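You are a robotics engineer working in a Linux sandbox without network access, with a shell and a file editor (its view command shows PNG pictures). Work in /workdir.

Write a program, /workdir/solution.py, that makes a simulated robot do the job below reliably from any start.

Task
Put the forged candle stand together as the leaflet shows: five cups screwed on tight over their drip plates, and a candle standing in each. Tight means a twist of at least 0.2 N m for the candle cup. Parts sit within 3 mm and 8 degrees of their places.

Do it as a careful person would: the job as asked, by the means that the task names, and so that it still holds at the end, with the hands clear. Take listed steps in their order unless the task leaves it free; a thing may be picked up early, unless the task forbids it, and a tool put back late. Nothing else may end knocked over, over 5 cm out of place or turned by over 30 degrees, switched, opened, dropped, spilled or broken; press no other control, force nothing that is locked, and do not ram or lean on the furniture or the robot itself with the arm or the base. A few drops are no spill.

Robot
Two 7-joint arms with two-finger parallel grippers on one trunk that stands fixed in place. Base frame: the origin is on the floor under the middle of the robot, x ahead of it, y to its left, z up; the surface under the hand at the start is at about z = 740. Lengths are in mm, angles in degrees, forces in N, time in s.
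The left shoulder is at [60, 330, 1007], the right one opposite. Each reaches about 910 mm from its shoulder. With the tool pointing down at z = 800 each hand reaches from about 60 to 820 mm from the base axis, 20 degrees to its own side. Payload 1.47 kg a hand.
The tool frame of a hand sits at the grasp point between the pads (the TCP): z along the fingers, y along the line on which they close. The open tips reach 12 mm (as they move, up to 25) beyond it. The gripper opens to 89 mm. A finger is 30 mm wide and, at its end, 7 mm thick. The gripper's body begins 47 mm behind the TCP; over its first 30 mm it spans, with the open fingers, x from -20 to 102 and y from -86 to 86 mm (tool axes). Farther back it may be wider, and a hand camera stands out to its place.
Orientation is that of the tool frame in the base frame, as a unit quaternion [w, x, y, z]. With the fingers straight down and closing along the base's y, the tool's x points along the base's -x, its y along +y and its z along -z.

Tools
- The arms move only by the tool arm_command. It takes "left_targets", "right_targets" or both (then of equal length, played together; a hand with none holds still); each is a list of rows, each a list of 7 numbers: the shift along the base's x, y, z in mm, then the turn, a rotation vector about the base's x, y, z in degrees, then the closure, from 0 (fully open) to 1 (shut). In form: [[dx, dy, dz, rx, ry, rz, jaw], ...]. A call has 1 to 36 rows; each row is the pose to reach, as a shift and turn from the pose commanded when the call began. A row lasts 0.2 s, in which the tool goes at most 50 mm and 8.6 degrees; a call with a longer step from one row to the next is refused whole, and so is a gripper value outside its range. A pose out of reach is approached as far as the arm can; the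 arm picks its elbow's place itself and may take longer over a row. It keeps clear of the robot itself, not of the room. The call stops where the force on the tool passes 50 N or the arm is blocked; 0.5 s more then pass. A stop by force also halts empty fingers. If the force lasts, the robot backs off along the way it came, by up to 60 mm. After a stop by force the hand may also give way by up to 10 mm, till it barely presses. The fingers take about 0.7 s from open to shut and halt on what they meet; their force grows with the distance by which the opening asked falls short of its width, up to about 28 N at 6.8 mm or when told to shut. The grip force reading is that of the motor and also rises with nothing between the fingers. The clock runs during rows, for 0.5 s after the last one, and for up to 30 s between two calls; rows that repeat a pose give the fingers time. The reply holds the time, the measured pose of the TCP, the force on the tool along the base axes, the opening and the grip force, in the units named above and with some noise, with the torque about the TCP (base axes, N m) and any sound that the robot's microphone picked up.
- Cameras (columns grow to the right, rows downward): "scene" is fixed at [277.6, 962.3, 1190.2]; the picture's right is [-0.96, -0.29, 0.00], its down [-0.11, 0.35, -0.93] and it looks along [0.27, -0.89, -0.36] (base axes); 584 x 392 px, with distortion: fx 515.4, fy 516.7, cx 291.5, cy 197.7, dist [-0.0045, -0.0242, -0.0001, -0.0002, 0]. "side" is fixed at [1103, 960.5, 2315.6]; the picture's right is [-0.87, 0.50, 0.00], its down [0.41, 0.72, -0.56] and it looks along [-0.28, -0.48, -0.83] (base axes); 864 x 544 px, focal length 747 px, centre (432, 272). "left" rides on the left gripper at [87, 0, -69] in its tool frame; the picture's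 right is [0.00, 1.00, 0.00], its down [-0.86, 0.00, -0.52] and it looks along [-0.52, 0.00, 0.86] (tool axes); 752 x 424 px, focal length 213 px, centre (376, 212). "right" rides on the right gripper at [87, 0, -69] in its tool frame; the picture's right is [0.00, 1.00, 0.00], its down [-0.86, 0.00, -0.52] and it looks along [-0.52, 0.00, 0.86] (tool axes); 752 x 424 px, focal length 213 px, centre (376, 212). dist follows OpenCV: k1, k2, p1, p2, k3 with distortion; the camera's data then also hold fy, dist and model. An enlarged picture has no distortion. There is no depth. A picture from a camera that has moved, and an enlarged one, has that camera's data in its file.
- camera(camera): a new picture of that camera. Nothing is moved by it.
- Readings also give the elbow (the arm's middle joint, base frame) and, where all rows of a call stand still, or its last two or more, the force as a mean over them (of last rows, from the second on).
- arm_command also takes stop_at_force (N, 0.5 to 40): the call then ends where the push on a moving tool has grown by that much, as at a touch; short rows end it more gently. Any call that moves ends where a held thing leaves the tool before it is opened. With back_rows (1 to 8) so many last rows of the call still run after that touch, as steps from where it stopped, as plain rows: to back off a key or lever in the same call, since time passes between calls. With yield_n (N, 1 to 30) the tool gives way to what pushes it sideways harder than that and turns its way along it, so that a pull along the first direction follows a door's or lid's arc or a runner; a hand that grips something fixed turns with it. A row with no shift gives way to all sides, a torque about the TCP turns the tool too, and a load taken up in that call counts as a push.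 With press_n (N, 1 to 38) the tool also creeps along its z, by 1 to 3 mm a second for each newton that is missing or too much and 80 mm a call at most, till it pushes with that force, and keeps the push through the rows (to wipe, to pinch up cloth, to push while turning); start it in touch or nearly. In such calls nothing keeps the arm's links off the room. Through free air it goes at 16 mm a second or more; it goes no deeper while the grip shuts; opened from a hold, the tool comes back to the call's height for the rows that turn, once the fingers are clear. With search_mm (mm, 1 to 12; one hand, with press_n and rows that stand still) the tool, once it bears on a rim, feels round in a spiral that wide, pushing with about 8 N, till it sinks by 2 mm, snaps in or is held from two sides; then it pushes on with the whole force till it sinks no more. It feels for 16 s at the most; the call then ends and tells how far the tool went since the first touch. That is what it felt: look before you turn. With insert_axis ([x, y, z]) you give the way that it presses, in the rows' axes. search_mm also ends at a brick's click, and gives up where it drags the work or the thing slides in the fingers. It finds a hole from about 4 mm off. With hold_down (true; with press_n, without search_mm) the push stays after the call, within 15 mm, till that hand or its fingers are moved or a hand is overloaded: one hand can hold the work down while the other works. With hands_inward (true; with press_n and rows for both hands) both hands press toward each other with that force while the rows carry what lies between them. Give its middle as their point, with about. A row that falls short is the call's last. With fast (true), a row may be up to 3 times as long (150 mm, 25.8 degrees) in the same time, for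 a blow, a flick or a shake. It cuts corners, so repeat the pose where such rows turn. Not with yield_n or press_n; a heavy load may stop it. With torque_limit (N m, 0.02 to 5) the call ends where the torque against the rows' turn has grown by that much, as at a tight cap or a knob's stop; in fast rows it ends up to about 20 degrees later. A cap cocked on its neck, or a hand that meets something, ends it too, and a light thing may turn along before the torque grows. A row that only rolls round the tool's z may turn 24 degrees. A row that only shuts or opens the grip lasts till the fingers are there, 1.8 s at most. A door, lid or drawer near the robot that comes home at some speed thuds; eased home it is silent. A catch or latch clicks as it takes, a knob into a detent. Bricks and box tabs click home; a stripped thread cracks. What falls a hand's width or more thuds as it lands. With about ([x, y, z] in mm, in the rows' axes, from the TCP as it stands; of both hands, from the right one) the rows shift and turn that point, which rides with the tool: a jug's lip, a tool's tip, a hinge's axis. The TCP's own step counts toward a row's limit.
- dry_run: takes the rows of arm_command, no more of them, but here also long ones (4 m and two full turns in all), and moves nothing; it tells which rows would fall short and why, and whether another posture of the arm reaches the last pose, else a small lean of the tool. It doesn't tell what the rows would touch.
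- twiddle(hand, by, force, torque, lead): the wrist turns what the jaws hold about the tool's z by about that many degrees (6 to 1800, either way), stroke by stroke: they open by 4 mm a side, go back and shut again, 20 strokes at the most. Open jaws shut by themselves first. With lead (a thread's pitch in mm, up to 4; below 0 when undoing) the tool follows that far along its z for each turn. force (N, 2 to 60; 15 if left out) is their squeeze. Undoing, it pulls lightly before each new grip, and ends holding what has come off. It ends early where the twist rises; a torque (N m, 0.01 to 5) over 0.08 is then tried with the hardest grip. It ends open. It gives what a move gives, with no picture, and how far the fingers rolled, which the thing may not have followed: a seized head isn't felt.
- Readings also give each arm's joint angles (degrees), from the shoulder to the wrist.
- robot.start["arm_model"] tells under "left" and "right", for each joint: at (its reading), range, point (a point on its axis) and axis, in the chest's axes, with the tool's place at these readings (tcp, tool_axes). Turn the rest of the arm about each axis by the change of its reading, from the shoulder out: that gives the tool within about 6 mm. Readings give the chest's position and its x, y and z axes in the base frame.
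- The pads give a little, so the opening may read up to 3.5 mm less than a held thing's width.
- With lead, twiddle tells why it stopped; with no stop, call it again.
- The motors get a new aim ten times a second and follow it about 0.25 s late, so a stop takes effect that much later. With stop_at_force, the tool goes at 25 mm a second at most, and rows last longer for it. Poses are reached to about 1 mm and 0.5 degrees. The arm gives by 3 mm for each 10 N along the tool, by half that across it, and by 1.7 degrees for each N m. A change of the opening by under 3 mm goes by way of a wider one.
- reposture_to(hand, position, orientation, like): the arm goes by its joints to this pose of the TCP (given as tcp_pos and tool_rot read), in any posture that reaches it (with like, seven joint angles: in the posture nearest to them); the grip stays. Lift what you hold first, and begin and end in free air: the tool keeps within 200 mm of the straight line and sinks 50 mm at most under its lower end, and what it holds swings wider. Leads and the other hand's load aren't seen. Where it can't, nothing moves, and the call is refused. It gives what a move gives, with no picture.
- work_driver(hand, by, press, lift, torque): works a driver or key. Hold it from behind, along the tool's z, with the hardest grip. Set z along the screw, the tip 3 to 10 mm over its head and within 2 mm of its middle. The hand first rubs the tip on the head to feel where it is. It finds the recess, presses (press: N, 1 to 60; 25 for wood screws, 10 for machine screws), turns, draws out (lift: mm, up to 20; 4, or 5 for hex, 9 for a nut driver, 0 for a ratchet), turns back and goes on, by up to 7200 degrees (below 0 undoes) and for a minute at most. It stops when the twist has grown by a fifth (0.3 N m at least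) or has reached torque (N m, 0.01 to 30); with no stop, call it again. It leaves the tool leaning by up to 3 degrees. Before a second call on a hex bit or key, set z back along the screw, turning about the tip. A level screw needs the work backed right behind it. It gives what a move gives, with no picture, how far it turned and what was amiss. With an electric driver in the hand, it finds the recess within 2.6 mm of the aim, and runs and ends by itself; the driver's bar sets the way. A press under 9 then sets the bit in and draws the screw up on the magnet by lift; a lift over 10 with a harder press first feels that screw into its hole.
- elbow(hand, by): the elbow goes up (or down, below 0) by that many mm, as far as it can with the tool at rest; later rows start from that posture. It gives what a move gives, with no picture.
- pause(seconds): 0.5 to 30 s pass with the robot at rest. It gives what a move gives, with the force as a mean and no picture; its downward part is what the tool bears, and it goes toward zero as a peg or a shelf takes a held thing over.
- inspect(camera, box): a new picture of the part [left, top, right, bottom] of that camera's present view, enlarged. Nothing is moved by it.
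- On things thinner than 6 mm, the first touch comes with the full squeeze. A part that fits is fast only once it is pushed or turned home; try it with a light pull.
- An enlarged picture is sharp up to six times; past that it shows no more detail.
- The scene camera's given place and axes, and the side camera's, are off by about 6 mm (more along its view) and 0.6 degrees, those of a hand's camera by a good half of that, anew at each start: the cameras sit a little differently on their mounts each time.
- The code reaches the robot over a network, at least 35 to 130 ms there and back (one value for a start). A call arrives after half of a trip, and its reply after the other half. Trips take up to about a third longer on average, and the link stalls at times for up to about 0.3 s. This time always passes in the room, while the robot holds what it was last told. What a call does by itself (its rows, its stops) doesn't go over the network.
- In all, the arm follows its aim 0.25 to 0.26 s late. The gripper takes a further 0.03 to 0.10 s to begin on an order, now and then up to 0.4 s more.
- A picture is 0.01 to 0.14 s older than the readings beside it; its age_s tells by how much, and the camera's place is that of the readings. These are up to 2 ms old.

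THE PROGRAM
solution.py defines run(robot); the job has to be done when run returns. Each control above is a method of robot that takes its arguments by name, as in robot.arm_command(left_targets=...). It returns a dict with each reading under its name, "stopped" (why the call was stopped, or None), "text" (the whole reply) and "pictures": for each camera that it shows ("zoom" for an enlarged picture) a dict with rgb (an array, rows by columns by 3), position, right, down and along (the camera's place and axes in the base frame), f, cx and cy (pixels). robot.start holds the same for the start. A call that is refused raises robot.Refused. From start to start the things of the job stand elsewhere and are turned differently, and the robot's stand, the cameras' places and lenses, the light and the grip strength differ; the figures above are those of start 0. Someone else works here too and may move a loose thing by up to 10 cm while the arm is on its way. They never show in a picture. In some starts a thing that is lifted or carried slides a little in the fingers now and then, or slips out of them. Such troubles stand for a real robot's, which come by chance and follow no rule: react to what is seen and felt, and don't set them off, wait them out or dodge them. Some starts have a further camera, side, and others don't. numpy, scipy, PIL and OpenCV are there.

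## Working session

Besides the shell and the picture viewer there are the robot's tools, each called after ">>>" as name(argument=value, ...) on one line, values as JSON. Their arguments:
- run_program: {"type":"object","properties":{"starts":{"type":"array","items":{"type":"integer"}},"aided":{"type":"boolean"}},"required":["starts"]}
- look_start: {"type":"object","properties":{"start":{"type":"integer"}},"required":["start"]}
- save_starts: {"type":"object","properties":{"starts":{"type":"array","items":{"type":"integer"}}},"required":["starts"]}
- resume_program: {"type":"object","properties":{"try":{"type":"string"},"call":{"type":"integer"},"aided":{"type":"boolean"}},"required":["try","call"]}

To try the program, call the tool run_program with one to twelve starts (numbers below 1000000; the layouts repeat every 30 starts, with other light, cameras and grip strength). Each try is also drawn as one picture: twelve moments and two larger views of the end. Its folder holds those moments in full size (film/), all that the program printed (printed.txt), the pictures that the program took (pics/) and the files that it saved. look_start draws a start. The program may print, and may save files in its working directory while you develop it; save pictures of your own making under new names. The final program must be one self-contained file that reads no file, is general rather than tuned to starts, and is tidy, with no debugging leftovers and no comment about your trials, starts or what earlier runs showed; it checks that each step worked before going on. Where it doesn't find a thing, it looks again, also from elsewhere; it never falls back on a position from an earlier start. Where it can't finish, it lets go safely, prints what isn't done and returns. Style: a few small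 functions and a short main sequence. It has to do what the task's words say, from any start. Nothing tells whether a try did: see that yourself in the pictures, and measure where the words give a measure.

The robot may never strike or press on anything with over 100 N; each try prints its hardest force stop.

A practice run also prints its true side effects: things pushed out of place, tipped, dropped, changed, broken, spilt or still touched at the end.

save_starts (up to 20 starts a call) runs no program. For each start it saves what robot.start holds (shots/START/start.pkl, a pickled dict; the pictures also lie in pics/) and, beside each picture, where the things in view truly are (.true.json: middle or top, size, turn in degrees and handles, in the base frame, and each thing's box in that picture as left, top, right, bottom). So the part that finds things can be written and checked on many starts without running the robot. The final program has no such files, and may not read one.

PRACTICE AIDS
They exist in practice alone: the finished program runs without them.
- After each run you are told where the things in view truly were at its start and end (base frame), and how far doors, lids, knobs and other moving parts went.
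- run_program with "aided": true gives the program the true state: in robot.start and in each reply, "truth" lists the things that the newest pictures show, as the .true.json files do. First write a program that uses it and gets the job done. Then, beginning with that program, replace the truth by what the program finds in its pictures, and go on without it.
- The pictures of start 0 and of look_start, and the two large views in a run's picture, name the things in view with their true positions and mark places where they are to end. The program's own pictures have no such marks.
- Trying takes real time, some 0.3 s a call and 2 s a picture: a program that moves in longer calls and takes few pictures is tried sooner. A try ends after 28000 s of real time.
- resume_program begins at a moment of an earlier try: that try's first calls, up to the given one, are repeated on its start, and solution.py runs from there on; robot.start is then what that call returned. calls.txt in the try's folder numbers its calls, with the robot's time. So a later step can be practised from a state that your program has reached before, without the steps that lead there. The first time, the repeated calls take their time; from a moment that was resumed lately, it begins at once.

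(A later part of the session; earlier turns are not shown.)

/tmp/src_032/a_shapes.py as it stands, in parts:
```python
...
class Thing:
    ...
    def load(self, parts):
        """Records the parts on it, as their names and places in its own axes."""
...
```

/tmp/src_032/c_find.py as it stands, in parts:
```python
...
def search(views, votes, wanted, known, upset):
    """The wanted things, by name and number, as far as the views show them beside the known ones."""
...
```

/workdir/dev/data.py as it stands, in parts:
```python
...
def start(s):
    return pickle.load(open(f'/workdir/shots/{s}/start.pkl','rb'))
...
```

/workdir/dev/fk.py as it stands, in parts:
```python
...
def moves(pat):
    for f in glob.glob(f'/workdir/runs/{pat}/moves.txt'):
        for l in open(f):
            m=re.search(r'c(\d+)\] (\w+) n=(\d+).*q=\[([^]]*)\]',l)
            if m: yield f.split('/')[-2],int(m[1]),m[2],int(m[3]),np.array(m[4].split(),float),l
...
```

```bash
cd /workdir && sed -n 1,300p src/e_scene.py
```

```text
# ---------------------------------------------------------------- the scene

LOOKOUTS = [(360, 480, 120, 10), (720, 480, 60, 10), (540, 600, -60, 40), (720, 300, -60, 25),
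            (720, 180, 0, 25), (480, 240, 0, 25), (360, 120, 30, 25), (320, 200, -80, 25)]


class Scene:
    """The hands, and what they have seen on the table."""

    def __init__(self, robot):
        self.hands = [Hand(robot, side) for side in ("left", "right")]
        self.stand, self.loose, self.fixed, self.spots = None, [], NOTHING, NOTHING
        self.reserved, self.pending, self.upset = NOTHING, None, False

    def points(self, *without):
        things = [thing for thing in (self.stand, *self.loose) if thing and thing not in without]
        return np.vstack([self.fixed, *(thing.points() for thing in things)])

    def retire(self, hand):
        """Takes the hand to rest and its arm into the working posture."""
        try:
            if self.stand and not hand.rests():
                hand.travel(hand.rest, self.points(hand.held))
        except Trouble:                     # go by the joints, high over everything
            hand.move(hand.drawn_in(shift(z=max(1150 - hand.pose[2, 3], 0)) @ hand.pose))
            hand.unwind(shift(z=90) @ hand.rest)
        hand.unwind(hand.rest)

    def travel(self, hand, goal):
        """Takes the hand to the goal, after the other one has gone out of its way."""
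        for other in self.hands:
            if not other.held and (other.wound or other is not hand and not other.rests()):
                self.retire(other)
        near_post = self.stand and not self.stand.parts and np.linalg.norm((goal - self.stand.pose)[:2, 3]) < 220
        hand.travel(goal, self.points(hand.held), bool(near_post and goal[2, 3] < TABLE + 235))

    def look_round(self, hand, offset):
        height = max(1020, self.stand.points()[:, 2].max() + 65 if self.stand else 0)
        views = []
        for x, y, yaw, tilt in LOOKOUTS:
            self.travel(hand, hand.drawn_in(aim((x - offset, y * hand.sign, height), (yaw - offset) * hand.sign, tilt)))
            if hand.width > 12:
                hand.grip(9)
            views.append(hand.look())
        if not hand.mount.any():
            hand.mount = calibrate(views)
        return views

    def map_table(self, views):
        """Notes the fixtures and the table's top. Returns the votes over it."""
        votes = vote(views)
        self.fixed, top = fixtures(views, votes), table_top(votes)
        self.spots = np.argwhere(ndimage.binary_erosion(top, iterations=20)[::8, ::8]) * 8 * CELL[:2] + CORNER[:2]
        for share in votes.values():
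            share[top == 0] = 0
        return votes

    def find_stand(self, views, votes):
        stand, fits = self.stand or Thing("foot", shift(z=TABLE)), []
        for _, pose in guesses("foot", shift(z=TABLE), votes, 3):
            pose, near = pose @ spin(z=heading(stand.pose[:, 0])), nearest_views(views, pose[:3, 3] + 100 * UP)
            fits.append(fit_turned(stand.edges, pose, near, 9, (4, 2, 0)) if stand.places("long arm")
                        else fit(stand.edges, pose, near, (9, 9, 0, 0, 0, 0), blurs=(4, 2, 0)))
        pose, score = max(fits, key=itemgetter(1), default=(None, 0))
        LOG.append(f"stand {score:.2f}")
        if score > .3:
            self.stand, stand.pose = stand, pose
            erase(votes, stand.points()[stand.points()[:, 2] < TABLE + 30], ("iron", "dark", "white"))
        return score > .3


# ---------------------------------------------------------------- picking up and putting down

TILTS = (0, 15, 25, 35, 45, 55, 65, -15, -25, -35)
Plan = namedtuple("Plan", "hand hold goal")


def pinch(point, yaw, tilt, width, depth):
    """The tool pose that has the point well between the pads, and the fingertips depth under it."""
    inset = depth / (np.cos(np.radians(tilt)) + abs(np.sin(np.radians(tilt))))
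    return aim(point, yaw, tilt) @ shift(np.sign(tilt) * max(15.5 - inset, 0), 0, inset - fingertip(width))


def grasps(thing, tilt):
    """The tool poses with this tilt for holding the thing."""
    kind, angle, toward = thing.kind, lean(thing.pose), heading(thing.pose[:, 2])
    if thing.name in SEATS and angle > 45:  # on its side: by the ends of its hub, the fingertips just clear of the bar
        corner = apply(thing.pose, (0, 9.5 * np.sign(thing.pose[2, 1]), 7.5))
        return [aim(corner, toward + 180 * (side > 0), tilt) @ shift(8.5 * side, 0, -fingertip(kind.width))
                for side in (1, -1) if side * tilt >= 0]
    if thing.name in SEATS:
        yaws = heading(thing.pose[:, 0]) + np.array([0, 180])
    elif 8 < angle < 172:
        yaws = toward + np.arange(0, 360, 90 if thing.name in ("cup", "collar") else 180)
    else:
        yaws = range(0, 360, 15)
    point = apply(thing.pose, (0, 0, kind.grip if angle < 20 or thing.name in ("plate", *SEATS) else .55 * kind.height))
    floor = max(thing.points()[:, 2].min() * thing.fallen, TABLE)
    return [pinch(point, yaw, tilt, kind.width, min(kind.depth, max(point[2] - floor - 2.5, 3.5))) for yaw in yaws]


def around(points, pose):
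    """The points that an arm working at this pose could meet."""
    return points[(np.linalg.norm(points - pose[:3, 3], axis=1) < 260) | (points[:, 2] > TABLE + 70)]


def effort(hand, tool, width, points, rise):
    """How awkward it is to come to this tool pose and to rise from it; infinite if it cannot be done."""
    if not all(map(hand.reaches, (tool, shift(z=rise) @ tool, hand.drawn_in(backed(tool))))):
        return np.inf
    room = 10
    for distance in (0, 50, 100, 150):
        room = min(room, hand.room(backed(tool, distance), width, points))
        if room < 0:
            return np.inf
    mishaps = sum(np.linalg.norm(step_between(pose, tool) * (1, 1, 1, 3, 3, 3)) < 100 for pose in hand.mishaps)
    return (1.5 * (10 - room) + max(abs(np.linalg.norm(hand.span(tool)) - 430) - 170, 0) / 4
            + abs(hand.twist(tool)[0]) / 15 + 5 * hand.rests() + 15 * mishaps)


def ranked(scene, thing, tools, points):
    """Each hand's two easiest of the tool poses, as effort, hand and the thing's pose in the hand."""
    own = thing.points()[np.linalg.norm(thing.points() - tools[0][:3, 3], axis=1) > 45]
    points, best = around(np.r_[points, own], tools[0]), []
    for hand in scene.hands:
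        rated = [(effort(hand, tool, thing.kind.width + 18, points, 35), hand, np.linalg.inv(tool) @ thing.pose)
                 for tool in tools]
        best += sorted(rated, key=first)[:2]
    return [entry for entry in best if entry[0] < np.inf]


def alike(name, pose):
    """The poses in which such a thing is as good as at this pose."""
    poses = [pose @ spin(z=yaw) for yaw in range(0, 360, 180 if name in SEATS else 15)]
    if name in REVERSIBLE:
        poses += [pose @ shift(z=KINDS[name].height) @ spin(x=180) for pose in poses]
    return poses


def plan_carry(scene, thing, place, rise, tilts=TILTS):
    """The easiest way to take the thing to the place, or None."""
    points, best = scene.points(thing), (np.inf, None)
    there = around(points[np.linalg.norm(points[:, :2] - place[:2, 3], axis=1) > 16], place)
    for tilt in tilts:
        for cost, hand, hold in ranked(scene, thing, grasps(thing, tilt), points) if abs(tilt) < best[0] else ():
            for goal in alike(thing.name, place):
                end = goal @ np.linalg.inv(hold)
                if end[2, 2] < -.4 and abs(tilt) + cost < best[0]:
                    total = abs(tilt) + cost + effort(hand, end, thing.kind.width + 14, there, rise)
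                    best = min(best, (total, Plan(hand, hold, goal)), key=first)
    return best[1]


def sight(scene, hand, thing, spread):
    """Finds the thing again, near where it was, in an enlarged picture."""
    near = thing.exposed()
    near = near[np.linalg.norm(apply(thing.pose, near[:, :3]) - hand.pose[:3, 3], axis=1) < 230]
    view = hand.look(apply(thing.pose, near[:, :3]))
    pose, score = fit(near, thing.pose, [view], spread, scene.points(thing), blurs=(3, 1, 0), trust=.03)
    if score < .4:
        raise Trouble(f"the {thing.name} is not where it was")
    thing.pose = pose


def watch(scene, point, slant, distance, away=0):
    """Takes a camera about so far away, to see the point from that distance and slant. Returns its hand."""
    points, rated = scene.points(), []
    for yaw, tilt, more in np.mgrid[0:360:15, 0:51 - slant:25, 0:101:50].reshape(3, -1).T:
        eye = point + apply(spin(z=yaw) @ spin(y=slant), (distance + more) * UP)
        tool = aim(eye, yaw, tilt) @ shift(*-CAMERA[:3, 3])
        rated += [(tilt + more / 5 + abs(np.linalg.norm(step_between(hand.pose, tool)) - away) / 5
                   + effort(hand, tool, hand.width, points, 0), hand, tool) for hand in scene.hands]
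    cost, hand, tool = min(rated, key=first)
    if cost == np.inf:
        raise Trouble("no hand can look there")
    scene.travel(hand, tool)
    return hand


def look_down_post(scene):
    """Finds how the flat post is turned; only its top shows that well."""
    stand = scene.stand
    points = apply(stand.pose, POST_TOP[:, :3])
    view = watch(scene, points.mean(0), 0, 135).look(points)
    pose, _ = fit(stud(shift(z=191)), stand.pose, [view], (7, 7, 0, 0, 0, 0), blurs=(1.5, .8, 0))
    pose, score = fit_turned(POST_TOP[POST_TOP[:, 2] == 178], pose, [view], .5, (.3, 0))
    if score < .4:
        raise Trouble("the post is not where it was")
    stand.pose = pose


def upturned(thing):
    return thing.name == "plate" and lean(thing.pose) > 150


def close_on(hand, thing, hold, tool):
    """Goes in to the tool pose and closes the fingers on the thing."""
    hand.move(backed(tool, 40))
    if hand.move(tool, touch=8) and np.linalg.norm(step_between(tool, hand.pose)[:3]) > 3:
        raise Trouble(f"the fingers met something on their way to the {thing.name}")
    hand.grip(46 * upturned(thing))         # a hard grip would ride up over the thin rim
    if hand.width < thing.kind.width / 2:
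        raise Trouble(f"the fingers missed the {thing.name}")
    hand.held, hand.hold = thing, spin(y=step_between(hold, np.linalg.inv(hand.pose) @ thing.pose)[4]) @ hold


def take(scene, hand, thing, hold):
    """Looks at the thing from close by and grips it."""
    tool = thing.pose @ np.linalg.inv(hold)
    scene.travel(hand, backed(tool))
    hand.grip(thing.kind.width + 18)
    sink, tilt, turn = (3, 12, 12) if thing.fallen else (0, 3 * (thing.name == "candle"), 8 * (thing.name in SEATS))
    sight(scene, hand, thing, (10, 10, 0, tilt / 3, tilt / 3, 0) if thing.name == "plate" else (10, 10, sink, tilt, tilt, turn))
    close_on(hand, thing, hold, nudged(tool, step_between(tool, thing.pose @ np.linalg.inv(hold)) * (1, 1, 1, 0, 0, 1), tool[:3, 3]))


def pick_up(scene, thing, plan):
    hand = plan.hand
    take(scene, hand, thing, plan.hold)
    scene.loose.remove(thing)
    raised = shift(z=35) @ hand.pose
    hand.move(raised if hand.room(raised, hand.width, scene.points()) > -2 else backed(hand.pose, 25), pace=12)


def let_go(hand, distance=50):
    hand.held = None
    hand.grip(min(hand.width + 16, 89))
    hand.move(hand.drawn_in(backed(hand.pose, distance)), pace=20)


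def check_hold(hand, view):
    """Finds how the held thing sits between the fingers, and tells by how much that differs from before."""
    thing, before = hand.held, hand.pose @ hand.hold
    for spread, blurs in (((7, 1, 7, 3, 12, 2), (2, 1, .4, 0)), ((16, 2, 16, 25, 40, 12), (5, 3, 2, 1, 0))):
        pose, score = fit(thing.edges, before, [view], spread, axes=hand.pose[:3, :3], blurs=blurs, trust=.1 / spread[1])
        if score > .45:
            thing.pose, hand.hold = pose, np.linalg.inv(hand.pose) @ pose
            return abs(step_between(before, pose)).max()
    return np.inf


def unrest(name, pose):
    """How far from standing such a thing ends when it is let go in this pose; infinite if that is unsure."""
    angle = min(lean(pose), 180 - lean(pose)) if name in REVERSIBLE else lean(pose)
    if angle < (6 if name == "candle" else 12):
        return 3 * angle
    return 600 if angle > 168 else 300 if abs(angle - 90) < 15 and name != "plate" else np.inf


def free_spots(scene, thing):
    """Spots on the table within easy reach, the roomy and near ones first."""
    spots = scene.spots[scene.spots[:, 0] > 290]
    reach = np.min([np.linalg.norm(spots - hand.shoulder[:2], axis=1) for hand in scene.hands], 0)
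    way = np.linalg.norm(spots - thing.pose[:2, 3], axis=1)
    space = cKDTree(np.r_[scene.points(thing), scene.reserved][:, :2]).query(spots)[0]
    cost = way + 6 * np.maximum(120 - space, 0)
    return spots[[index for index in np.argsort(cost) if 340 < reach[index] < 640 and way[index] > 50]]


def plan_landing(scene, thing, options):
    """The best way to set the thing on a free spot, with one of the holds (effort, hand, hold), or None."""
    points, spots = scene.points(thing), free_spots(scene, thing)[:100:7]
    taken = cKDTree(np.r_[points, scene.reserved][:, :2])
    ways = [(cost + abs(tilt) / 3 + unrest(thing.name, aim(UP, 0, tilt) @ hold), hand, hold, tilt)
            for cost, hand, hold in options for tilt in TILTS]
    for _, hand, hold, tilt in sorted((way for way in ways if way[0] < np.inf), key=first):
        rated = [(np.inf, None)]
        for yaw in range(0, 360, 30):
            pose = aim(UP, yaw, tilt) @ hold
            body = apply(pose, thinned(thing.outline, 8))
            for index, spot in enumerate(spots):
                offset = np.r_[spot - body.mean(0)[:2], TABLE - apply(pose, thing.outline)[:, 2].min()]
                goal, space = shift(*offset) @ pose, taken.query((body + offset)[:, :2])[0].min()
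                if space > 25 and index < min(rated, key=first)[0]:
                    rated.append((index + max(60 - space, 0) + effort(hand, goal @ np.linalg.inv(hold), thing.kind.width + 16,
                                                                       around(points, goal), 30), goal))
        cost, goal = min(rated, key=first)
        if cost < np.inf:
            return Plan(hand, hold, goal)
    return None


def put_down(scene, hand, goal):
    """Sets the held thing on the table."""
    def tool(height):
        return shift(z=height) @ goal @ np.linalg.inv(hand.hold)
    thing = hand.held
    scene.travel(hand, tool(35))
    check_hold(hand, hand.look(thing.points()))
    hand.move(tool(35), tool(22))
    hand.move(tool(-8), touch=3)
    let_go(hand)
    turn = 90 * round(lean(goal) / 90) % (180 if thing.name in REVERSIBLE else 360)
    yaw = heading(goal[:, 2]) + 90 if turn == 90 else heading(goal[:, 0])
    middle = apply(goal, (0, 0, thing.kind.height / 2))
    scene.loose.append(Thing(thing.name, shift(*middle[:2]) @ spin(z=yaw) @ turned_over(thing.name, turn), turn > 0))
```

```bash
cd /workdir && sed -n 301,540p src/e_scene.py
```

```text
def set_aside(scene, hand):
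    """Finds a place for the held thing and sets it down there."""
    check_hold(hand, hand.look(hand.held.points()))
    plan = plan_landing(scene, hand.held, [(0, hand, hand.hold)])
    if not plan:
        raise Trouble(f"no place to set the {hand.held.name} down")
    put_down(scene, hand, plan.goal)


def holds(scene, thing, points):
    """The ways to take the thing from among the points, if need be off its middle."""
    aside = max(11, thing.kind.height / 3)
    options = [(abs(tilt) / 3, grasps(thing, tilt)) for tilt in TILTS]
    options.append((20, [tool @ shift(x) for tool in grasps(thing, 0) for x in (aside, -aside)]))
    return [(fee + cost, hand, hold) for fee, tools in options for cost, hand, hold in ranked(scene, thing, tools, points)]


def park(scene, thing):
    """Moves the thing to a free spot, and stands it up as far as one move can; tells whether a hand could."""
    if upturned(thing):
        return turn_over(scene, thing)
    plan = plan_landing(scene, thing, holds(scene, thing, scene.points(thing)))
    if plan:
        pick_up(scene, thing, plan)
        put_down(scene, plan.hand, plan.goal)
    return plan is not None


def across(giver, hold):
    """The other hand's pose, in the giver's tool axes, for taking the plate that it holds from the open side."""
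    plate = KINDS["plate"]
    point = apply(hold, (0, 0, plate.grip + fingertip(plate.width) - plate.depth))
    return shift(*point) @ spin(y=heading(hold[2::-2, 2])) @ spin(x=180) @ spin(z=90 * giver.sign)


def turn_over(scene, plate):
    """Turns an upturned plate by passing it from hand to hand; tells whether a hand could take it."""
    points = scene.points(plate)
    options = [option for tilt in (15, -15, 25) for option in ranked(scene, plate, grasps(plate, tilt), points)]
    if not options:                         # only a corner of the fingertips gets low enough
        return False
    _, giver, hold = min(options, key=first)
    taker = next(hand for hand in scene.hands if hand is not giver)
    meetings = [aim(spot, -90 * giver.sign, 90) @ spin(z=-45 * giver.sign)
                for spot in np.mgrid[450:651:50, 0:1, 920:1101:60].reshape(3, -1).T]
    pick_up(scene, plate, Plan(giver, hold, None))
    scene.travel(giver, min(meetings, key=lambda tool: tool[2, 3] / 10 + effort(giver, tool, 70, points, 0)
                            + effort(taker, tool @ across(giver, hold), 70, points, 0)))
    if check_hold(giver, giver.look(plate.points())) > 15:
        raise Trouble("the plate has moved in the fingers")
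    tool = giver.pose @ across(giver, giver.hold)
    scene.travel(taker, backed(tool))
    taker.grip(plate.kind.width + 18)
    close_on(taker, plate, np.linalg.inv(tool) @ plate.pose, tool)
    let_go(giver, 80)
    set_aside(scene, taker)
    return True


def free_hands(scene):
    """Sets down what a hand still holds, and takes both hands to rest."""
    for hand in scene.hands:
        rise = 40
        if hand.held and np.linalg.norm((hand.held.pose - scene.stand.pose)[:2, 3]) < 20:
            rise = max(rise, TABLE + 225 - hand.held.points()[:, 2].min())
        if not hand.rests():
            rise = rise if scene.stand else max(1040 - hand.pose[2, 3], 0)
            hand.move(hand.drawn_in(shift(z=rise) @ hand.pose if hand.held else backed(hand.pose, rise)), pace=15)
    for hand in scene.hands:
        if hand.held:
            if hand.wound:
                scene.retire(hand)
            set_aside(scene, hand)
    for hand in scene.hands:
        scene.retire(hand)


# ---------------------------------------------------------------- sliding

LEVEL = np.array([1, 1, 0, 0, 0, 1])


def glide(start, end, pace):
    step = step_between(start, end)
    count = int(max(np.linalg.norm(step[:3]), 2.5 * abs(step[5])) / pace) + 1
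    return [nudged(start, step * part, start[:3, 3]) for part in np.arange(1, count + 1) / count]


def plan_slide(scene, thing, options, ends, claim):
    """The cheapest slide to one of the ends (cost, pose): its plan, the area it needs and the things in that area.

    The claim, in the thing's own axes, is an area round its end in which nothing else should stand.
    """
    others = [other for other in (scene.stand, *scene.loose) if other is not thing]
    plots = [thinned(points * (1, 1, 0), 5) for points in (scene.fixed, *(other.points() for other in others))]
    owner = np.repeat(np.arange(len(plots)), [len(plot) for plot in plots])
    fees = np.array([3000] + [{"foot": 3000, "plate": 1500, "candle": 1500}.get(other.name, 300 if other.name in SEATS else 100)
                              for other in others])
    outline, plots, rated = thinned(thing.outline * (1, 1, 0), 12), np.vstack(plots), []
    for cost, end in ends:
        swept = np.vstack([apply(pose, outline) for pose in glide(thing.pose, end, 20)]) * (1, 1, 0)
        area = np.r_[swept, apply(end, claim) * (1, 1, 0)]
        close = cKDTree(area).query(plots, distance_upper_bound=14)[0] < 14
        close[owner == 0] = cKDTree(swept).query(plots[owner == 0], distance_upper_bound=10)[0] < 10
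        hit = np.unique(owner[close])
        rated.append((cost + fees[hit].sum(), end, area, [others[index - 1] for index in hit if fees[index] < 1000]))
    grips = sorted(((tilt + cost, hand, hold) for tilt, tools in options
                    for cost, hand, hold in ranked(scene, thing, tools, scene.points(thing))), key=first)
    for _, end, area, blockers in sorted(rated, key=first)[:60]:
        points = scene.points(thing, *blockers)
        for _, hand, hold in grips:
            if all(effort(hand, pose @ np.linalg.inv(hold), 30, points, 0) < np.inf for pose in glide(thing.pose, end, 60)[::-1]):
                return Plan(hand, hold, end), area, blockers
    return None, None, None


def slide(scene, thing, options, ends, claim):
    """Clears the way, then draws the thing over the table; tells whether a hand could."""
    plan, area, blockers = plan_slide(scene, thing, options, ends, claim)
    if not plan:
        return False
    hand, reserved = plan.hand, scene.reserved
    scene.reserved = np.r_[reserved, area]
    while blockers:
        moved = next((blocker for blocker in blockers if park(scene, blocker)), None)
        if not moved:
            raise Trouble(f"the {blockers[0].name} is in the way of the {thing.name}")
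        blockers.remove(moved)
    scene.reserved = reserved
    take(scene, hand, thing, plan.hold)
    start = thing.pose
    try:
        hand.move(*(pose @ np.linalg.inv(hand.hold) for pose in glide(start, plan.goal, 10)))
    finally:
        thing.pose = nudged(start, step_between(start, thing.pose) * LEVEL, start[:3, 3])
        let_go(hand)
    sight(scene, hand, thing, (12, 12, 0, 0, 0, 12 * (thing.name in SEATS)))
    return True


def awkwardness(scene, spot):
    """How much harder than need be it is for both hands to work on a stand at this spot."""
    far = max(np.linalg.norm(spot - hand.shoulder[:2]) for hand in scene.hands)
    return max(far - 520, 0) + abs(spot[0] - 450) / 4 if far < 560 and spot[0] > 375 else np.inf


def bring_foot_in(scene):
    """Slides the foot to where both hands can work straight down on all five seats."""
    foot = scene.stand
    spots = np.mgrid[-170:171:10, -170:171:10, 0:1].reshape(3, -1).T
    across = np.sort(abs(spots[:, :2]), 1)[:, 0]
    claim = spots[(np.linalg.norm(spots, axis=1) < 100) | (across < 55) & (np.hypot(spots[:, 0] / 170, spots[:, 1] / 140) < 1)]
    ends = [(awkwardness(scene, spot) + abs(turn), shift(*spot, TABLE) @ spin(z=heading(foot.pose[:, 0]) + turn))
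            for spot in np.mgrid[380:520:20, -140:141:20].reshape(2, -1).T for turn in (0, 30, -30, 60, -60)
            if awkwardness(scene, spot) < np.inf]
    options = [(-tilt / 2, [backed(aim(apply(foot.pose, (0, 0, foot.kind.height - 50 / np.cos(np.radians(tilt)))),
                                       heading(foot.pose[:, 0]) + yaw, tilt), 10) for yaw in range(0, 360, 90)])
               for tilt in (55, 45)]        # held any higher, it would tip
    if not slide(scene, foot, options, ends, claim):
        raise Trouble("no hand can slide the foot within reach")
    look_down_post(scene)
    scene.reserved = apply(foot.pose, claim)


def bring_arm_in(scene, arm):
    """Slides an arm by one of its seats until a hand can take it by the hub."""
    span, rise = SEATS[arm.name]
    options = [(tilt, [pinch(apply(arm.pose, (x, 0, rise - 2)), yaw, tilt, 24, 10) for yaw in range(0, 360, 15)])
               for x in (span, -span) for tilt in TILTS[:6]]
    ends = []
    for x, y, turn in np.mgrid[-210:1:30, -120:121:30, -60:61:20].reshape(3, -1).T:
        moved = Thing(arm.name, nudged(arm.pose, np.array([x, y, 0, 0, 0, turn]), arm.pose[:3, 3]), arm.fallen)
        if any(hand.reaches(shift(15, 0, 40) @ tool) for hand in scene.hands
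               for tilt in (0, 25, 35) for tool in grasps(moved, tilt)):
            ends.append((np.hypot(x, y) / 2 + abs(turn), moved.pose))
    return slide(scene, arm, options, ends, np.mgrid[-20:21:10, -50:51:10, 0:1].reshape(3, -1).T)


# ---------------------------------------------------------------- making room

def free_ways(scene, stuck, thing):
    """The ways along which the thing, which is the stuck one or the stand, is free to slide.

    With each come the room that the stuck thing then has, itself as it then lies, and the points round it.
    """
    body, others, rest = thinned(thing.points(), 6), cKDTree(scene.points(thing)), scene.points(stuck, scene.stand)
    for yaw, length in product(range(0, 360, 15), (40, 80)):
        way = apply(spin(z=yaw), (length, 0, 0))
        contacts = [np.sum(others.query(body + part * way, distance_upper_bound=7)[0] < 7) for part in np.linspace(0, 1, 6)]
        end = body.mean(0)[:2] + way[:2]
        on_top = np.linalg.norm(scene.spots - end, axis=1).min() < 20 and end[0] < 800
        if max(contacts) <= 1.2 * contacts[0] and (on_top if thing is stuck else awkwardness(scene, end) < 50):
            moved = Thing(stuck.name, shift(*way * (thing is stuck)) @ stuck.pose, True)
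            points = np.r_[rest, scene.stand.points() + way * (thing is not stuck)]
            yield cKDTree(points[:, :2]).query(moved.points()[:, :2])[0].clip(0, 90).mean(), way, moved, points


def plan_shove(scene, thing, way):
    """The hand that can best push the thing along the way with its shut fingers, and their first and last pose."""
    body, along = thing.points(), unit(way)
    near, middle = around(scene.points(thing), shift(*body.mean(0))), body.mean(0)
    for height in TABLE + np.array([3, 11, 19]):
        met = body[(abs(body[:, 2] - height - 5) < 4) & (abs(np.cross(body - middle, along)[:, 2]) < 15)]
        rear, rated = np.r_[middle[:2], height] + along * ((met - middle) @ along).min(initial=0), [(np.inf,)]
        for yaw, tilt, hand in product(range(0, 360, 30), (0, 25, 45, -25), scene.hands) if len(met) else ():
            start, end = (pinch(point, yaw, tilt, 0, 0) for point in (rear - 18 * along, rear + way - 8 * along))
            cost = abs(tilt) / 3 + effort(hand, start, 0, np.r_[near, body], 30)
            for part in (.25, .5, .75, 1) if cost < np.inf else ():
                cost += effort(hand, shift(*part * (end - start)[:3, 3]) @ start, 0, near, 30) / 4
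            rated.append((cost, hand, start, end))
        if min(rated, key=first)[0] < np.inf:
            return min(rated, key=first)[1:]
    return None


def shove(scene, stuck):
    """Pushes the stuck thing, or else the stand, so that a hand can then take the former or it at least has more room."""
    ways = [(thing, *entry) for thing in (stuck, scene.stand)
            for entry in sorted(free_ways(scene, stuck, thing), key=first, reverse=True)]
    for enough, (thing, _, way, moved, points) in product((True, False), ways):
        plan = (not enough or holds(scene, moved, points)) and plan_shove(scene, thing, way)
        if plan:
            hand, start, end = plan
            LOG.append(f"shove {thing.name} by {way} from {start[:3, 3]} tilt {180 - lean(start):.0f}")
            scene.travel(hand, backed(start))
            hand.grip(0)
            if not hand.move(start, touch=5):
                hand.move(end, touch=8 if thing is stuck else 35)
            hand.move(backed(hand.pose), pace=20)
            return


def make_room(scene, stuck):
    """Moves a neighbour that keeps the hands from the thing; tells whether there was one."""
    others = [other for other in scene.loose if 0 < np.linalg.norm((other.pose - stuck.pose)[:3, 3]) < 160]
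    return not holds(scene, stuck, scene.points(stuck)) and any(
        holds(scene, stuck, scene.points(stuck, other)) and park(scene, other) for other in others)
```

```bash
cd /workdir && cat src/f_job.py; cat dev/tail.py; cat dev/sum.py
```

```text
# ---------------------------------------------------------------- the job

TORQUE = .4                                 # N m; tight is 0.2 or more
ON_SEAT = {"plate": 0, "cup": 1.5, "candle": 14}


def seats(stand):
    """The five seats in the stand's axes, the highest first."""
    found = [shift(z=190)]
    for name, (span, rise) in reversed(SEATS.items()):
        arm = (stand.places(name) or [spin(z=90 * (name == "short arm"))])[0]
        found += [shift(*apply(arm, (x, 0, 0))[:2], STACK[name] + rise) for x in (span, -span)]
    return found


def to_do(stand):
    """The parts that the stand still lacks, with their places, in the leaflet's order."""
    steps = [(name, shift(z=height) @ spin(z=90 * (name == "short arm"))) for name, height in STACK.items()]
    steps += [(name, shift(z=height) @ seat) for name, height in ON_SEAT.items()
              for seat in seats(stand)[::-1 if name == "candle" else 1]]
    return [step for step in steps if not stand.has(*step)]


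def entry_height(name):
    """How far over its place a part first meets the post, stud or cup that guides it."""
    return KINDS["foot"].height - STACK[name] if name in STACK else {"plate": 10, "cup": 8.5, "candle": 21.5}[name]


def fetch(scene, name, place):
    """Picks up such a part in a way that suits its place; first brings it within reach if need be."""
    goal = scene.stand.pose @ place
    lowest = shift(z=max(entry_height(name) - KINDS[name].grip - 52, 0)) @ goal
    for _ in range(5):
        things = sorted((thing for thing in scene.loose if thing.name == name),
                        key=lambda thing: np.linalg.norm(thing.pose[:2, 3] - goal[:2, 3]))
        if not things:
            raise Trouble(f"no {name} in sight")
        for thing in things:
            rise = goal[2, 3] + entry_height(name) + 25 - lowest[2, 3]
            plan = lean(thing.pose) < 20 and plan_carry(scene, thing, lowest, rise, (0,) if name == "cup" else TILTS)
            if plan:
                pick_up(scene, thing, plan)
                return plan.hand, place @ np.linalg.inv(lowest) @ plan.goal
        if any(park(scene, thing) for thing in things) or any(make_room(scene, thing) for thing in things):
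            continue
        if name not in SEATS or not bring_arm_in(scene, things[0]):
            shove(scene, things[0])
            break
    raise Trouble(f"no hand can take the {name}")


def line_up(scene, hand, place):
    """Holds the part over its place and looks at both. Returns the place as seen."""
    thing, stand = hand.held, scene.stand
    entry, seen = entry_height(thing.name), stand.pose
    depth = {"plate": 15, "cup": 4.5, "candle": 3}.get(thing.name, 40)
    offset = stand.edges[:, :3] - apply(place, (0, 0, thing.kind.height * (place[2, 2] < 0))) - entry * UP
    guide = stand.edges[(np.linalg.norm(offset[:, :2], axis=1) < 28) & (offset[:, 2] > -depth)]
    for _ in range(3):
        goal = seen @ place
        hover = backed(shift(z=entry) @ goal @ np.linalg.inv(hand.hold), max(28, .8 * thing.kind.width))
        if np.linalg.norm(hover[:3, 3] - hand.pose[:3, 3]) > 70:
            scene.travel(hand, hover)
        else:
            hand.move(hover)
        held = thing.points()
        view = hand.look(np.r_[held[np.linalg.norm(held - hand.pose[:3, 3], axis=1) < 75], apply(seen, guide[:, :3])])
        change = check_hold(hand, view)
        if change > 15:
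            raise Trouble(f"the {thing.name} has moved in the fingers")
        seen, score = fit(stand.edges if thing.name in STACK else guide, seen, [view], (10, 10, 0, 0, 0, 0),
                          thing.points(), blurs=(3, 1, .4, 0), trust=.05)
        if thing.name == "cup":             # the plate may lie a little off the stud's middle
            seen, _ = fit(stud(shift(z=-ON_SEAT["cup"]) @ place), seen, [view], (1.8, 1.8, 0, 0, 0, 0), blurs=(.4, 0), trust=.05)
        if score < .35:
            raise Trouble("the stand is not where it was")
        if max(change, np.linalg.norm((seen @ place - goal)[:3, 3])) < 4:
            break
    return seen @ place


def lower(scene, hand, place):
    """Lowers the held part over its guide, as far as the hand can follow it."""
    name = hand.held.name
    entry = entry_height(name)
    for offset in (0, 0, 0, .7, -.7, 0):    # the camera is least sure along its own direction
        tool = line_up(scene, hand, place) @ np.linalg.inv(hand.hold) @ shift(offset)
        top = apply(np.linalg.inv(tool), scene.stand.pose[:3, 3] + KINDS["foot"].height * UP)
        end = max((top[2] + 42) / tool[2, 2], -1) if name in STACK else -2
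        for height in (entry + 12, entry + 3):
            hand.move(shift(z=height) @ tool)
        for _ in range(4):
            hand.move(shift(z=end) @ tool, touch=15 if name in STACK else 5)
            x, y, left = step_between(tool, hand.pose)[:3]
            LOG.append(f"lower {name}: entry {entry} end {end:.1f} left {left:.1f} miss {step_between(tool, hand.pose)} F {hand.force}")
            if left < max(end, 0) + {"plate": 2, "cup": 5.5, "candle": 8}.get(name, 4):
                return
            if name not in STACK or left > entry - 8:
                break
            tool = shift(*(x, y) + hand.force[:2] / 4) @ tool       # caught on the post, whose push shows the way
            hand.move(shift(z=left + 4) @ tool)
        if name in STACK and left < entry - 30:                     # past the taper: let go, it slides home
            return
        hand.move(shift(z=entry + 20) @ tool, pace=15)
    raise Trouble(f"the {name} does not go on")


def screw(hand):
    """Turns the cup between the fingers until it is tight, and lets go."""
    cup, hand.held = hand.held, None
    if lean(hand.pose) < 178.5:
        hand.grip(cup.kind.width + 12)
        hand.move(aim((*cup.pose[:2, 3], hand.pose[2, 3]), heading(hand.pose[:, 1]) + 90))
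    for _ in range(4):
        text = hand.call("twiddle", hand=hand.side, by=1440, lead=1, torque=TORQUE)["text"]
        LOG.append("twiddle " + text.split("]]")[-1].replace("\n", " | ") + f" z {hand.pose[2, 3]:.1f}")
        hand.jaw = float(1 - hand.width / 89)
        if "torque asked for" in text or "no room" in text:
            break
    let_go(hand, 40)
    hand.roll_back()
    if "torque asked for" not in text:
        raise Trouble("the cup does not get tight")


def confirm(scene, name, place):
    """Looks, from a second side if need be, whether such a part sits on the place, and records that."""
    stand, edges = scene.stand, Thing(name, place).exposed()
    others = [part for part in stand.parts if part[1] is not place]
    stand.load(others)
    goal, blockers = stand.pose @ place, stand.points()
    stand.load([*others, (name, place)])
    points, tilt = apply(goal, edges[:, :3]), 10 * (name == "plate") + 4 * (name in SEATS or name == "candle")
    for away in (0, 100):
        hand = watch(scene, points.mean(0), 40, 170, away)
        if hand.width < 30:
            hand.grip(50)
        view = hand.look(points)
        pose, score = fit(edges, goal, [view], (5, 5, 12, tilt, tilt, 6 * (name in SEATS)), blockers, blurs=(3, 1, 0), trust=.05)
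        off = step_between(goal, pose)
        LOG.append(f"confirm {name}: score {score:.2f} off {off}")
        if score > .45 and off[2] < (6 if name in ("cup", "candle") else 3) and lean(pose) < 6:
            stand.load([*others, (name, place @ spin(z=off[5]) if name in SEATS else place)])
            return True
    stand.load(others)
    return False


def mount(scene, name, place):
    """Puts one part on its place and checks that it sits there."""
    hand, held_place = fetch(scene, name, place)
    scene.pending = name, place
    lower(scene, hand, held_place)
    if name == "cup":
        screw(hand)
    else:
        let_go(hand, 40)
    if not confirm(scene, name, place):
        raise Trouble(f"the {name} does not sit on its place")
    scene.pending = None


def review(scene):
    """Checks the stand: the part last handled may have gone on after all, and a plate or candle may have come off."""
    stand = scene.stand
    if scene.pending and confirm(scene, *scene.pending) and scene.pending[0] == "cup":
        cup = Thing("cup", stand.pose @ scene.pending[1])
        _, hand, hold = min(ranked(scene, cup, grasps(cup, 0), scene.fixed), key=first)
        take(scene, hand, cup, hold)
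        screw(hand)
    scene.pending = None
    for name, place in stand.parts:
        if name == "candle" or name == "plate" and not stand.has("cup", place):
            confirm(scene, name, place)


def survey(scene):
    """Finds the stand and all that is not yet on it; looks again from elsewhere if something is missing."""
    views, seen = [], False
    for offset in (0, 40):
        views += [view for hand in scene.hands for view in scene.look_round(hand, offset)]
        votes = scene.map_table(views)
        seen = scene.find_stand(views, votes)
        if seen:
            if not scene.stand.places("long arm"):
                look_down_post(scene)
            review(scene)
            wanted = Counter(name for name, _ in to_do(scene.stand))
            scene.loose = search(views, votes, wanted, [scene.stand], scene.upset or offset > 0)
            if len(scene.loose) == sum(wanted.values()):
                break
    if not seen:
        raise Trouble("the foot is not in sight")


def assemble(scene):
    """Puts on all that the stand lacks, then checks it."""
    if not scene.stand.parts:
        bring_foot_in(scene)
    while to_do(scene.stand):
        mount(scene, *to_do(scene.stand)[0])
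    review(scene)
    if to_do(scene.stand):
        raise Trouble("a candle has come off")


def run(robot):
    scene, most, setbacks = Scene(robot), 0, 0
    while setbacks < 10:
        try:
            free_hands(scene)
            survey(scene)
            assemble(scene)
            break
        except Trouble as trouble:
            print("Trouble:", trouble)
            LOG.append(f"TROUBLE {trouble}")
            scene.upset = True
            for hand in scene.hands:
                hand.mishaps += [hand.pose, hand.goal]
            done = len(scene.stand.parts) if scene.stand else 0
            most, setbacks = max(most, done), 0 if done > most else setbacks + 1
    try:
        free_hands(scene)
    except Trouble as trouble:
        print("Trouble:", trouble)
    lacking = [name for name, _ in to_do(scene.stand)] if scene.stand else ["everything"]
    print("Not done: " + ", ".join(lacking) if lacking else "The candle stand is together.")

# ---- development harness
import os as _os, time as _time, pickle as _pickle, traceback as _tb
np.set_printoptions(suppress=True,precision=1,linewidth=250)
class _Log(list):
    clock=0; calls=0; pics=0
    def append(s,x):
        if isinstance(x,str): open('log.txt','a').write(f'[{s.clock:.0f}s c{s.calls}] {x}\n')
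LOG=_Log()
class _Robot:
    def __init__(s,r): s.r=r; s.start=r.start; s.Refused=r.Refused
    def __getattr__(s,k):
        def f(**kw):
            r=getattr(s.r,k)(**kw); LOG.calls+=1; LOG.clock=r.get('clock',LOG.clock)
            if r.get('pictures'): LOG.pics+=1; LOG.truth=r.get('truth')
            if k=='arm_command':
                side='left' if 'left_targets' in kw else 'right'; rows=kw[side+'_targets']
                extra=' | '.join(l for l in r['text'].split('\n') if not l.startswith(('left_','right_','chest','clock','stops so far')) and 'joints allow' not in l)
                open('moves.txt','a').write(f"[{LOG.clock:.0f}s c{LOG.calls}] {side} n={len(rows)} {np.array(rows[-1])} -> {r[side+'_tcp_pos']} w={r[side+'_grip_width']} F={r[side+'_contact_force']} T={r[side+'_wrist_torque']} q={np.round(r[side+'_joint angles']).astype(int)} {extra}\n")
                if extra and 'as much as was asked' not in extra: LOG.append('NOTE '+extra[:200])
            return r
        return f
_fit=fit
def fit(edges,pose,views,spread,blockers=NOTHING,**kw):
    p,sc=_fit(edges,pose,views,spread,blockers,**kw)
    import sys; who=sys._getframe(1).f_code.co_name
    if len(views)==1 and who!='<genexpr>':
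        v=views[0]; n=len(_os.listdir('fits'))//2
        LOG.append(f'  fit#{n} {who} {sc:.2f} at {p[:3,3]} moved {step_between(pose,p)}')
        im=(255*(v.rgb/255.)**.7).astype('u1')
        for u in v.pixel(visible(edges,p,v,blockers)[0]): cv2.circle(im,tuple((u*8).round().astype(int).tolist()),8,(0,255,0),-1,cv2.LINE_AA,3)
        cv2.putText(im,f'{n} {who} {sc:.2f}',(5,25),0,.9,(255,0,0),2); cv2.imwrite(f'fits/{n:03d}.jpg',im[...,::-1])
        d=dict(v.__dict__,fields={},rgb=cv2.imencode('.jpg',v.rgb,[1,97])[1])
        _pickle.dump((who,edges.astype('f4'),pose,d,spread,blockers[np.linalg.norm(blockers-v.eye,axis=1)<300].astype('f4'),kw,p,sc,getattr(LOG,'truth',None)),open(f'fits/{n:03d}.pkl','wb'))
    return p,sc
_ft=fit_turned
def fit_turned(e,p,v,*a):
    r=_ft(e,p,v,*a)
    if len(v)==1: LOG.append(f'  turned {r[1]:.2f} yaw {heading(r[0][:,0]):.1f}')
    return r
def _wrap(name,text):
    f=globals()[name]
    def g(*a,**k):
        LOG.append(name+' '+text(*a,**k)); return f(*a,**k)
    globals()[name]=g
def _tool(p): return f'{p[:3,3]} yaw {wrap(heading(p[:3,1])+90):.0f} tilt {180-lean(p):.0f}'
_wrap('take',lambda sc,h,t,hold:f'{t.name} {h.side} '+_tool(t.pose@np.linalg.inv(hold)))
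_wrap('put_down',lambda sc,h,g:f'{h.held.name} at {g[:3,3]} lean {lean(g):.0f} '+_tool(g@np.linalg.inv(h.hold)))
def _state(sc): return dict(stand=sc.stand and (sc.stand.pose,sc.stand.parts),loose=[(t.name,t.pose,t.fallen) for t in sc.loose],fixed=sc.fixed,spots=sc.spots,reserved=sc.reserved,pending=sc.pending,hands=[(h.mount,h.bias,h.lag,h.jaw) for h in sc.hands])
def restore(sc,f):
    d=_pickle.load(open(f,'rb')); sc.stand=Thing('foot',d['stand'][0]); sc.stand.load(d['stand'][1])
    sc.loose=[Thing(*a) for a in d['loose']]; sc.fixed,sc.spots,sc.reserved,sc.pending=d['fixed'],d['spots'],d['reserved'],d.get('pending')
    for h,v in zip(sc.hands,d['hands']): h.mount,h.bias,h.lag,h.jaw=v
def _save(sc,*a):
    _pickle.dump(_state(sc),open(f'state_{LOG.calls}.pkl','wb')); return f'{a[0] if a else ""} cpu {_time.process_time():.0f}'
for _n in ('mount','bring_foot_in','free_hands'): _wrap(_n,_save)
def resumed(robot,run,call):
    LOG.calls=call; r=robot.pause(seconds=.5); lens=_pickle.load(open('/workdir/shots/0/start.pkl','rb'))['pictures']; robot.start=dict(r,pictures=lens)
    sc=Scene(robot); restore(sc,f'/workdir/runs/{run}/state_{call}.pkl')
    for h in sc.hands: h.read(r)
    return sc
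_vote=vote
def vote(views):
    _pickle.dump([dict(v.__dict__,fields={},truth=getattr(LOG,'truth',None)) for v in views],open(f'views_{LOG.calls}.pkl','wb')); return _vote(views)
_search=search
def search(views,votes,wanted,known,upset):
    F=_search(views,votes,wanted,known,upset); low=sorted(F,key=lambda t:t.score-t.fallen)[:max(2,sum(t.fallen for t in F))]
    LOG.append(f'found {len(F)} of {sum(wanted.values())} lacking {dict(wanted-Counter(t.name for t in F))} lowest '+'; '.join(f'{t.name} {t.pose[:3,3].round().astype(int)} {lean(t.pose):.0f} {t.score:.2f}'+'*'*t.fallen for t in low)); return F
_run=run
def run(robot):
    _os.makedirs('fits',exist_ok=True)
    try: globals().get('experiment',_run)(_Robot(robot))
    except Exception: LOG.append('CRASH '+' | '.join(l.strip() for l in _tb.format_exc().split('\n') if l.startswith(('  File',)) or l[:1].isalpha() or l[:1]=='<')[-400:].replace('File "solution.py", ','')); print('crash')
    import resource; LOG.append(f'end cpu {_time.process_time():.0f} rss {resource.getrusage(0).ru_maxrss//1024}')
"""short summary of the newest run (or the given ones)"""
import sys,glob,re,os,numpy as np
runs=sys.argv[1:] or [sorted(os.listdir('/workdir/runs'))[-1][:3]]
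for d in sorted((d for r in runs for d in glob.glob(f'/workdir/runs/{r}*' if '_' not in r else f'/workdir/runs/{r}')),key=lambda d:(d.split('/')[-1][:3],int(d.split('start')[1]))):
    if not os.path.exists(d+'/log.txt'): print(d,'no log'); continue
    L=[l for l in open(d+'/log.txt').read().replace('stops so far: 1, the hardest at 50 N','').split('\n') if not l.endswith('NOTE ') and 'held thing left' not in l]; shown=0; sc={}; last=''
    print('##',d.split('/')[-1],[l for l in L if l][-1][:60])
    for l in L:
        m=re.search(r'fit#(\d+) (\w+) (-?[\d.]+)',l)
        if re.search(r'\] (mount|take) ',l): last=l.split('] ')[1].split()[1]
        if m: sc.setdefault(m[2],[]).append((float(m[3]),m[1],last))
        m=re.search(r'lower (.*): entry ([\d.]+) end (\S+) left (\S+)',l)
        bad=m and float(m[4])>max(float(m[3]),0)+{'cup':5,'candle':2.5}.get(m[1],2.5)
        m=re.search(r'found (\d+) of (\d+)',l)
        if bad or m and (m[1]!=m[2] or float(l.split()[-1].strip("*"))<.7) or (any(k in l for k in('TROUBLE','CRASH','NOTE','DROP')) and 'left the fingers' not in l and 'thud' not in l or m and '*' in l) and (shown:=shown+1)<30: print('  ',re.sub(r' +',' ',re.sub(r'(candle|short arm|long arm) \[[^]]*\] [0-3] [\d.]+\*?;?|lacking {} lowest|miss .*|\d+s ','',l))[:330 if 'CRASH' in l else 150])
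    tw=[]; t=0
    for l in L:
        m=re.search(r'twiddle.*rolled: (\S+)',l)
        if m:
            t+=float(m[1])
            if 'stopped' in l: tw.append(f'{t:.0f}'+('' if 'torque asked' in l else '?')); t=0
    print('   low:',' '.join(f'{k[:5]} {min(v)[0]:.2f}#{min(v)[1]}{min(v)[2][:4]}' for k,v in sc.items()),'turns',*tw)
```

```bash
cd /workdir && python3 - <<'E'
import pickle,glob,re,numpy as np
s=pickle.load(open('shots/0/start.pkl','rb'))
m=s['arm_model']
for side in ('left','right'):
    print(side,[j['range'] for j in m[side]['joints']] if 'joints' in m[side] else m[side].keys())
for d in sorted(glob.glob('runs/039*')):
    for side in ('left','right'):
        Q=np.array([[int(v) for v in re.search(r'q=\[([^\]]*)\]',l)[1].split()] for l in open(d+'/moves.txt') if f'] {side} ' in l])
        print(d[-8:],side,Q.min(0),Q.max(0),(abs(Q[:,[0,2]]).max(1)>100).sum(),(abs(Q[:,[0,2]]).max(1)>115).sum(),len(Q))
E
```

```text
left dict_keys(['at', 'range', 'point', 'axis', 'slides', 'tcp', 'tool_axes'])
right dict_keys(['at', 'range', 'point', 'axis', 'slides', 'tcp', 'tool_axes'])
_start39 left [-101  -59  -35   41  -47   33 -152] [ 46  74  88 153  29 105 117] 2 0 151
_start39 right [-101  -60  -59   45 -105   23 -158] [ 73  61  88 153  29 104 149] 2 0 270
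_start41 left [-101  -59 -113   47  -37  -37 -151] [159  70  88 160  29  91  88] 10 8 169
_start41 right [-101  -59  -60   40  -37    7 -142] [ 90  64  87 152  29  85  88] 1 0 200
_start43 left [-176  -67  -27   43  -37   18 -151] [ 54  67 152 155  74 105  89] 20 18 279
_start43 right [-101  -59  -22   41  -63   36 -139] [ 61  63  87 152  28 115  88] 2 0 152
_start44 left [-101  -59  -22   45  -36    5 -150] [ 41  67  88 158  29  94  88] 3 0 176
_start44 right [-104  -59  -43   52  -37   26 -141] [ 75  59 130 156  87  88 131] 9 6 241
_start46 left [-129  -73  -22   44  -44   33 -139] [ 61  78 131 152  48  88  88] 21 7 173
_start46 right [-150  -59  -47   40  -75  -32 -139] [ 81  69 150 152  55 113 133] 16 16 226
_start48 left [-173  -80  -40   40  -36   28 -146] [ 62  57 123 160  99 100  88] 49 47 252
_start48 right [-101  -59  -50   53  -36   26 -140] [ 83  64  87 153  29  85  88] 1 0 107
_start49 left [-101  -59  -16   50  -55   24 -141] [ 54  70 113 153  99  87  89] 6 0 164
_start49 right [-101  -59  -77   40  -37  -89 -140] [ 83  68  87 160 146  86  88] 1 0 215
_start50 left [-101  -60  -13   51  -36    9 -152] [ 40  72 111 152 123  91  89] 4 0 152
_start50 right [-101  -59  -47   42  -36   27 -138] [ 79  68  88 152  29  87 135] 2 0 235
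_start51 left [-137  -59  -21   45  -55   25 -139] [ 60  75 139 152  42 105  95] 29 17 159
_start51 right [-156  -59  -47   40 -154  -84 -138] [ 79  71 127 160  57  93 155] 36 19 221
```

```bash
cd /workdir && cat dev/stress.py dev/ed.py; ls runs | tail -12; df -h /workdir | tail -1; du -sh runs
```

```text
STRESS=.3
_send=Hand.send; _rng=np.random.default_rng(int(_time.time()*1000)%2**31+_os.getpid()); _drops=[]
def send(h,steps,**o):
    if h.held and h.held.name!='foot' and len(steps)>=8 and not o and h.held.pose[2,3]>TABLE+20 and _rng.random()<STRESS and len(_drops)<7:
        k=int(_rng.integers(1,min(len(steps),15)+1)); _drops.append(k); name=h.held.name
        rows=[[*map(float,s),1. if i<k-1 else max(1-(h.width+30)/89,0)] for i,s in enumerate(steps[:k+1])]
        h.read(h.robot.arm_command(**{h.side+'_targets':rows})); LOG.append(f'DROP {name} row {k} of {len(steps)} at {h.pose[:3,3]}')
        h.read(h.robot.arm_command(**{h.side+'_targets':[[0,0,0,0,0,0,1.]]}))
        return _send(h,[np.zeros(6)])
    return _send(h,steps,**o)
Hand.send=send
_fh=free_hands; _fails=[]
def free_hands(sc):
    _fails.append((len(sc.stand.parts) if sc.stand else 0,len(_drops)))
    if _fails.count(_fails[-1])>4: raise RuntimeError('given up')
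    return _fh(sc)
def edit(f,*pairs):
    f='/workdir/'+f; s=open(f).read()
    for a,b in pairs:
        if isinstance(a,tuple):
            i=s.index(a[0]); j=s.index(a[1],i) if a[1] else len(s); s=s[:i]+b+s[j:]
        else:
            assert a in s,(f,a); s=s.replace(a,b)
    open(f,'w').write(s)
037_start5
038_start12
038_start3
039_start39
039_start41
039_start43
039_start44
039_start46
039_start48
039_start49
039_start50
039_start51
/dev/vda        252G   13G   70G  15% /
11G	runs
```

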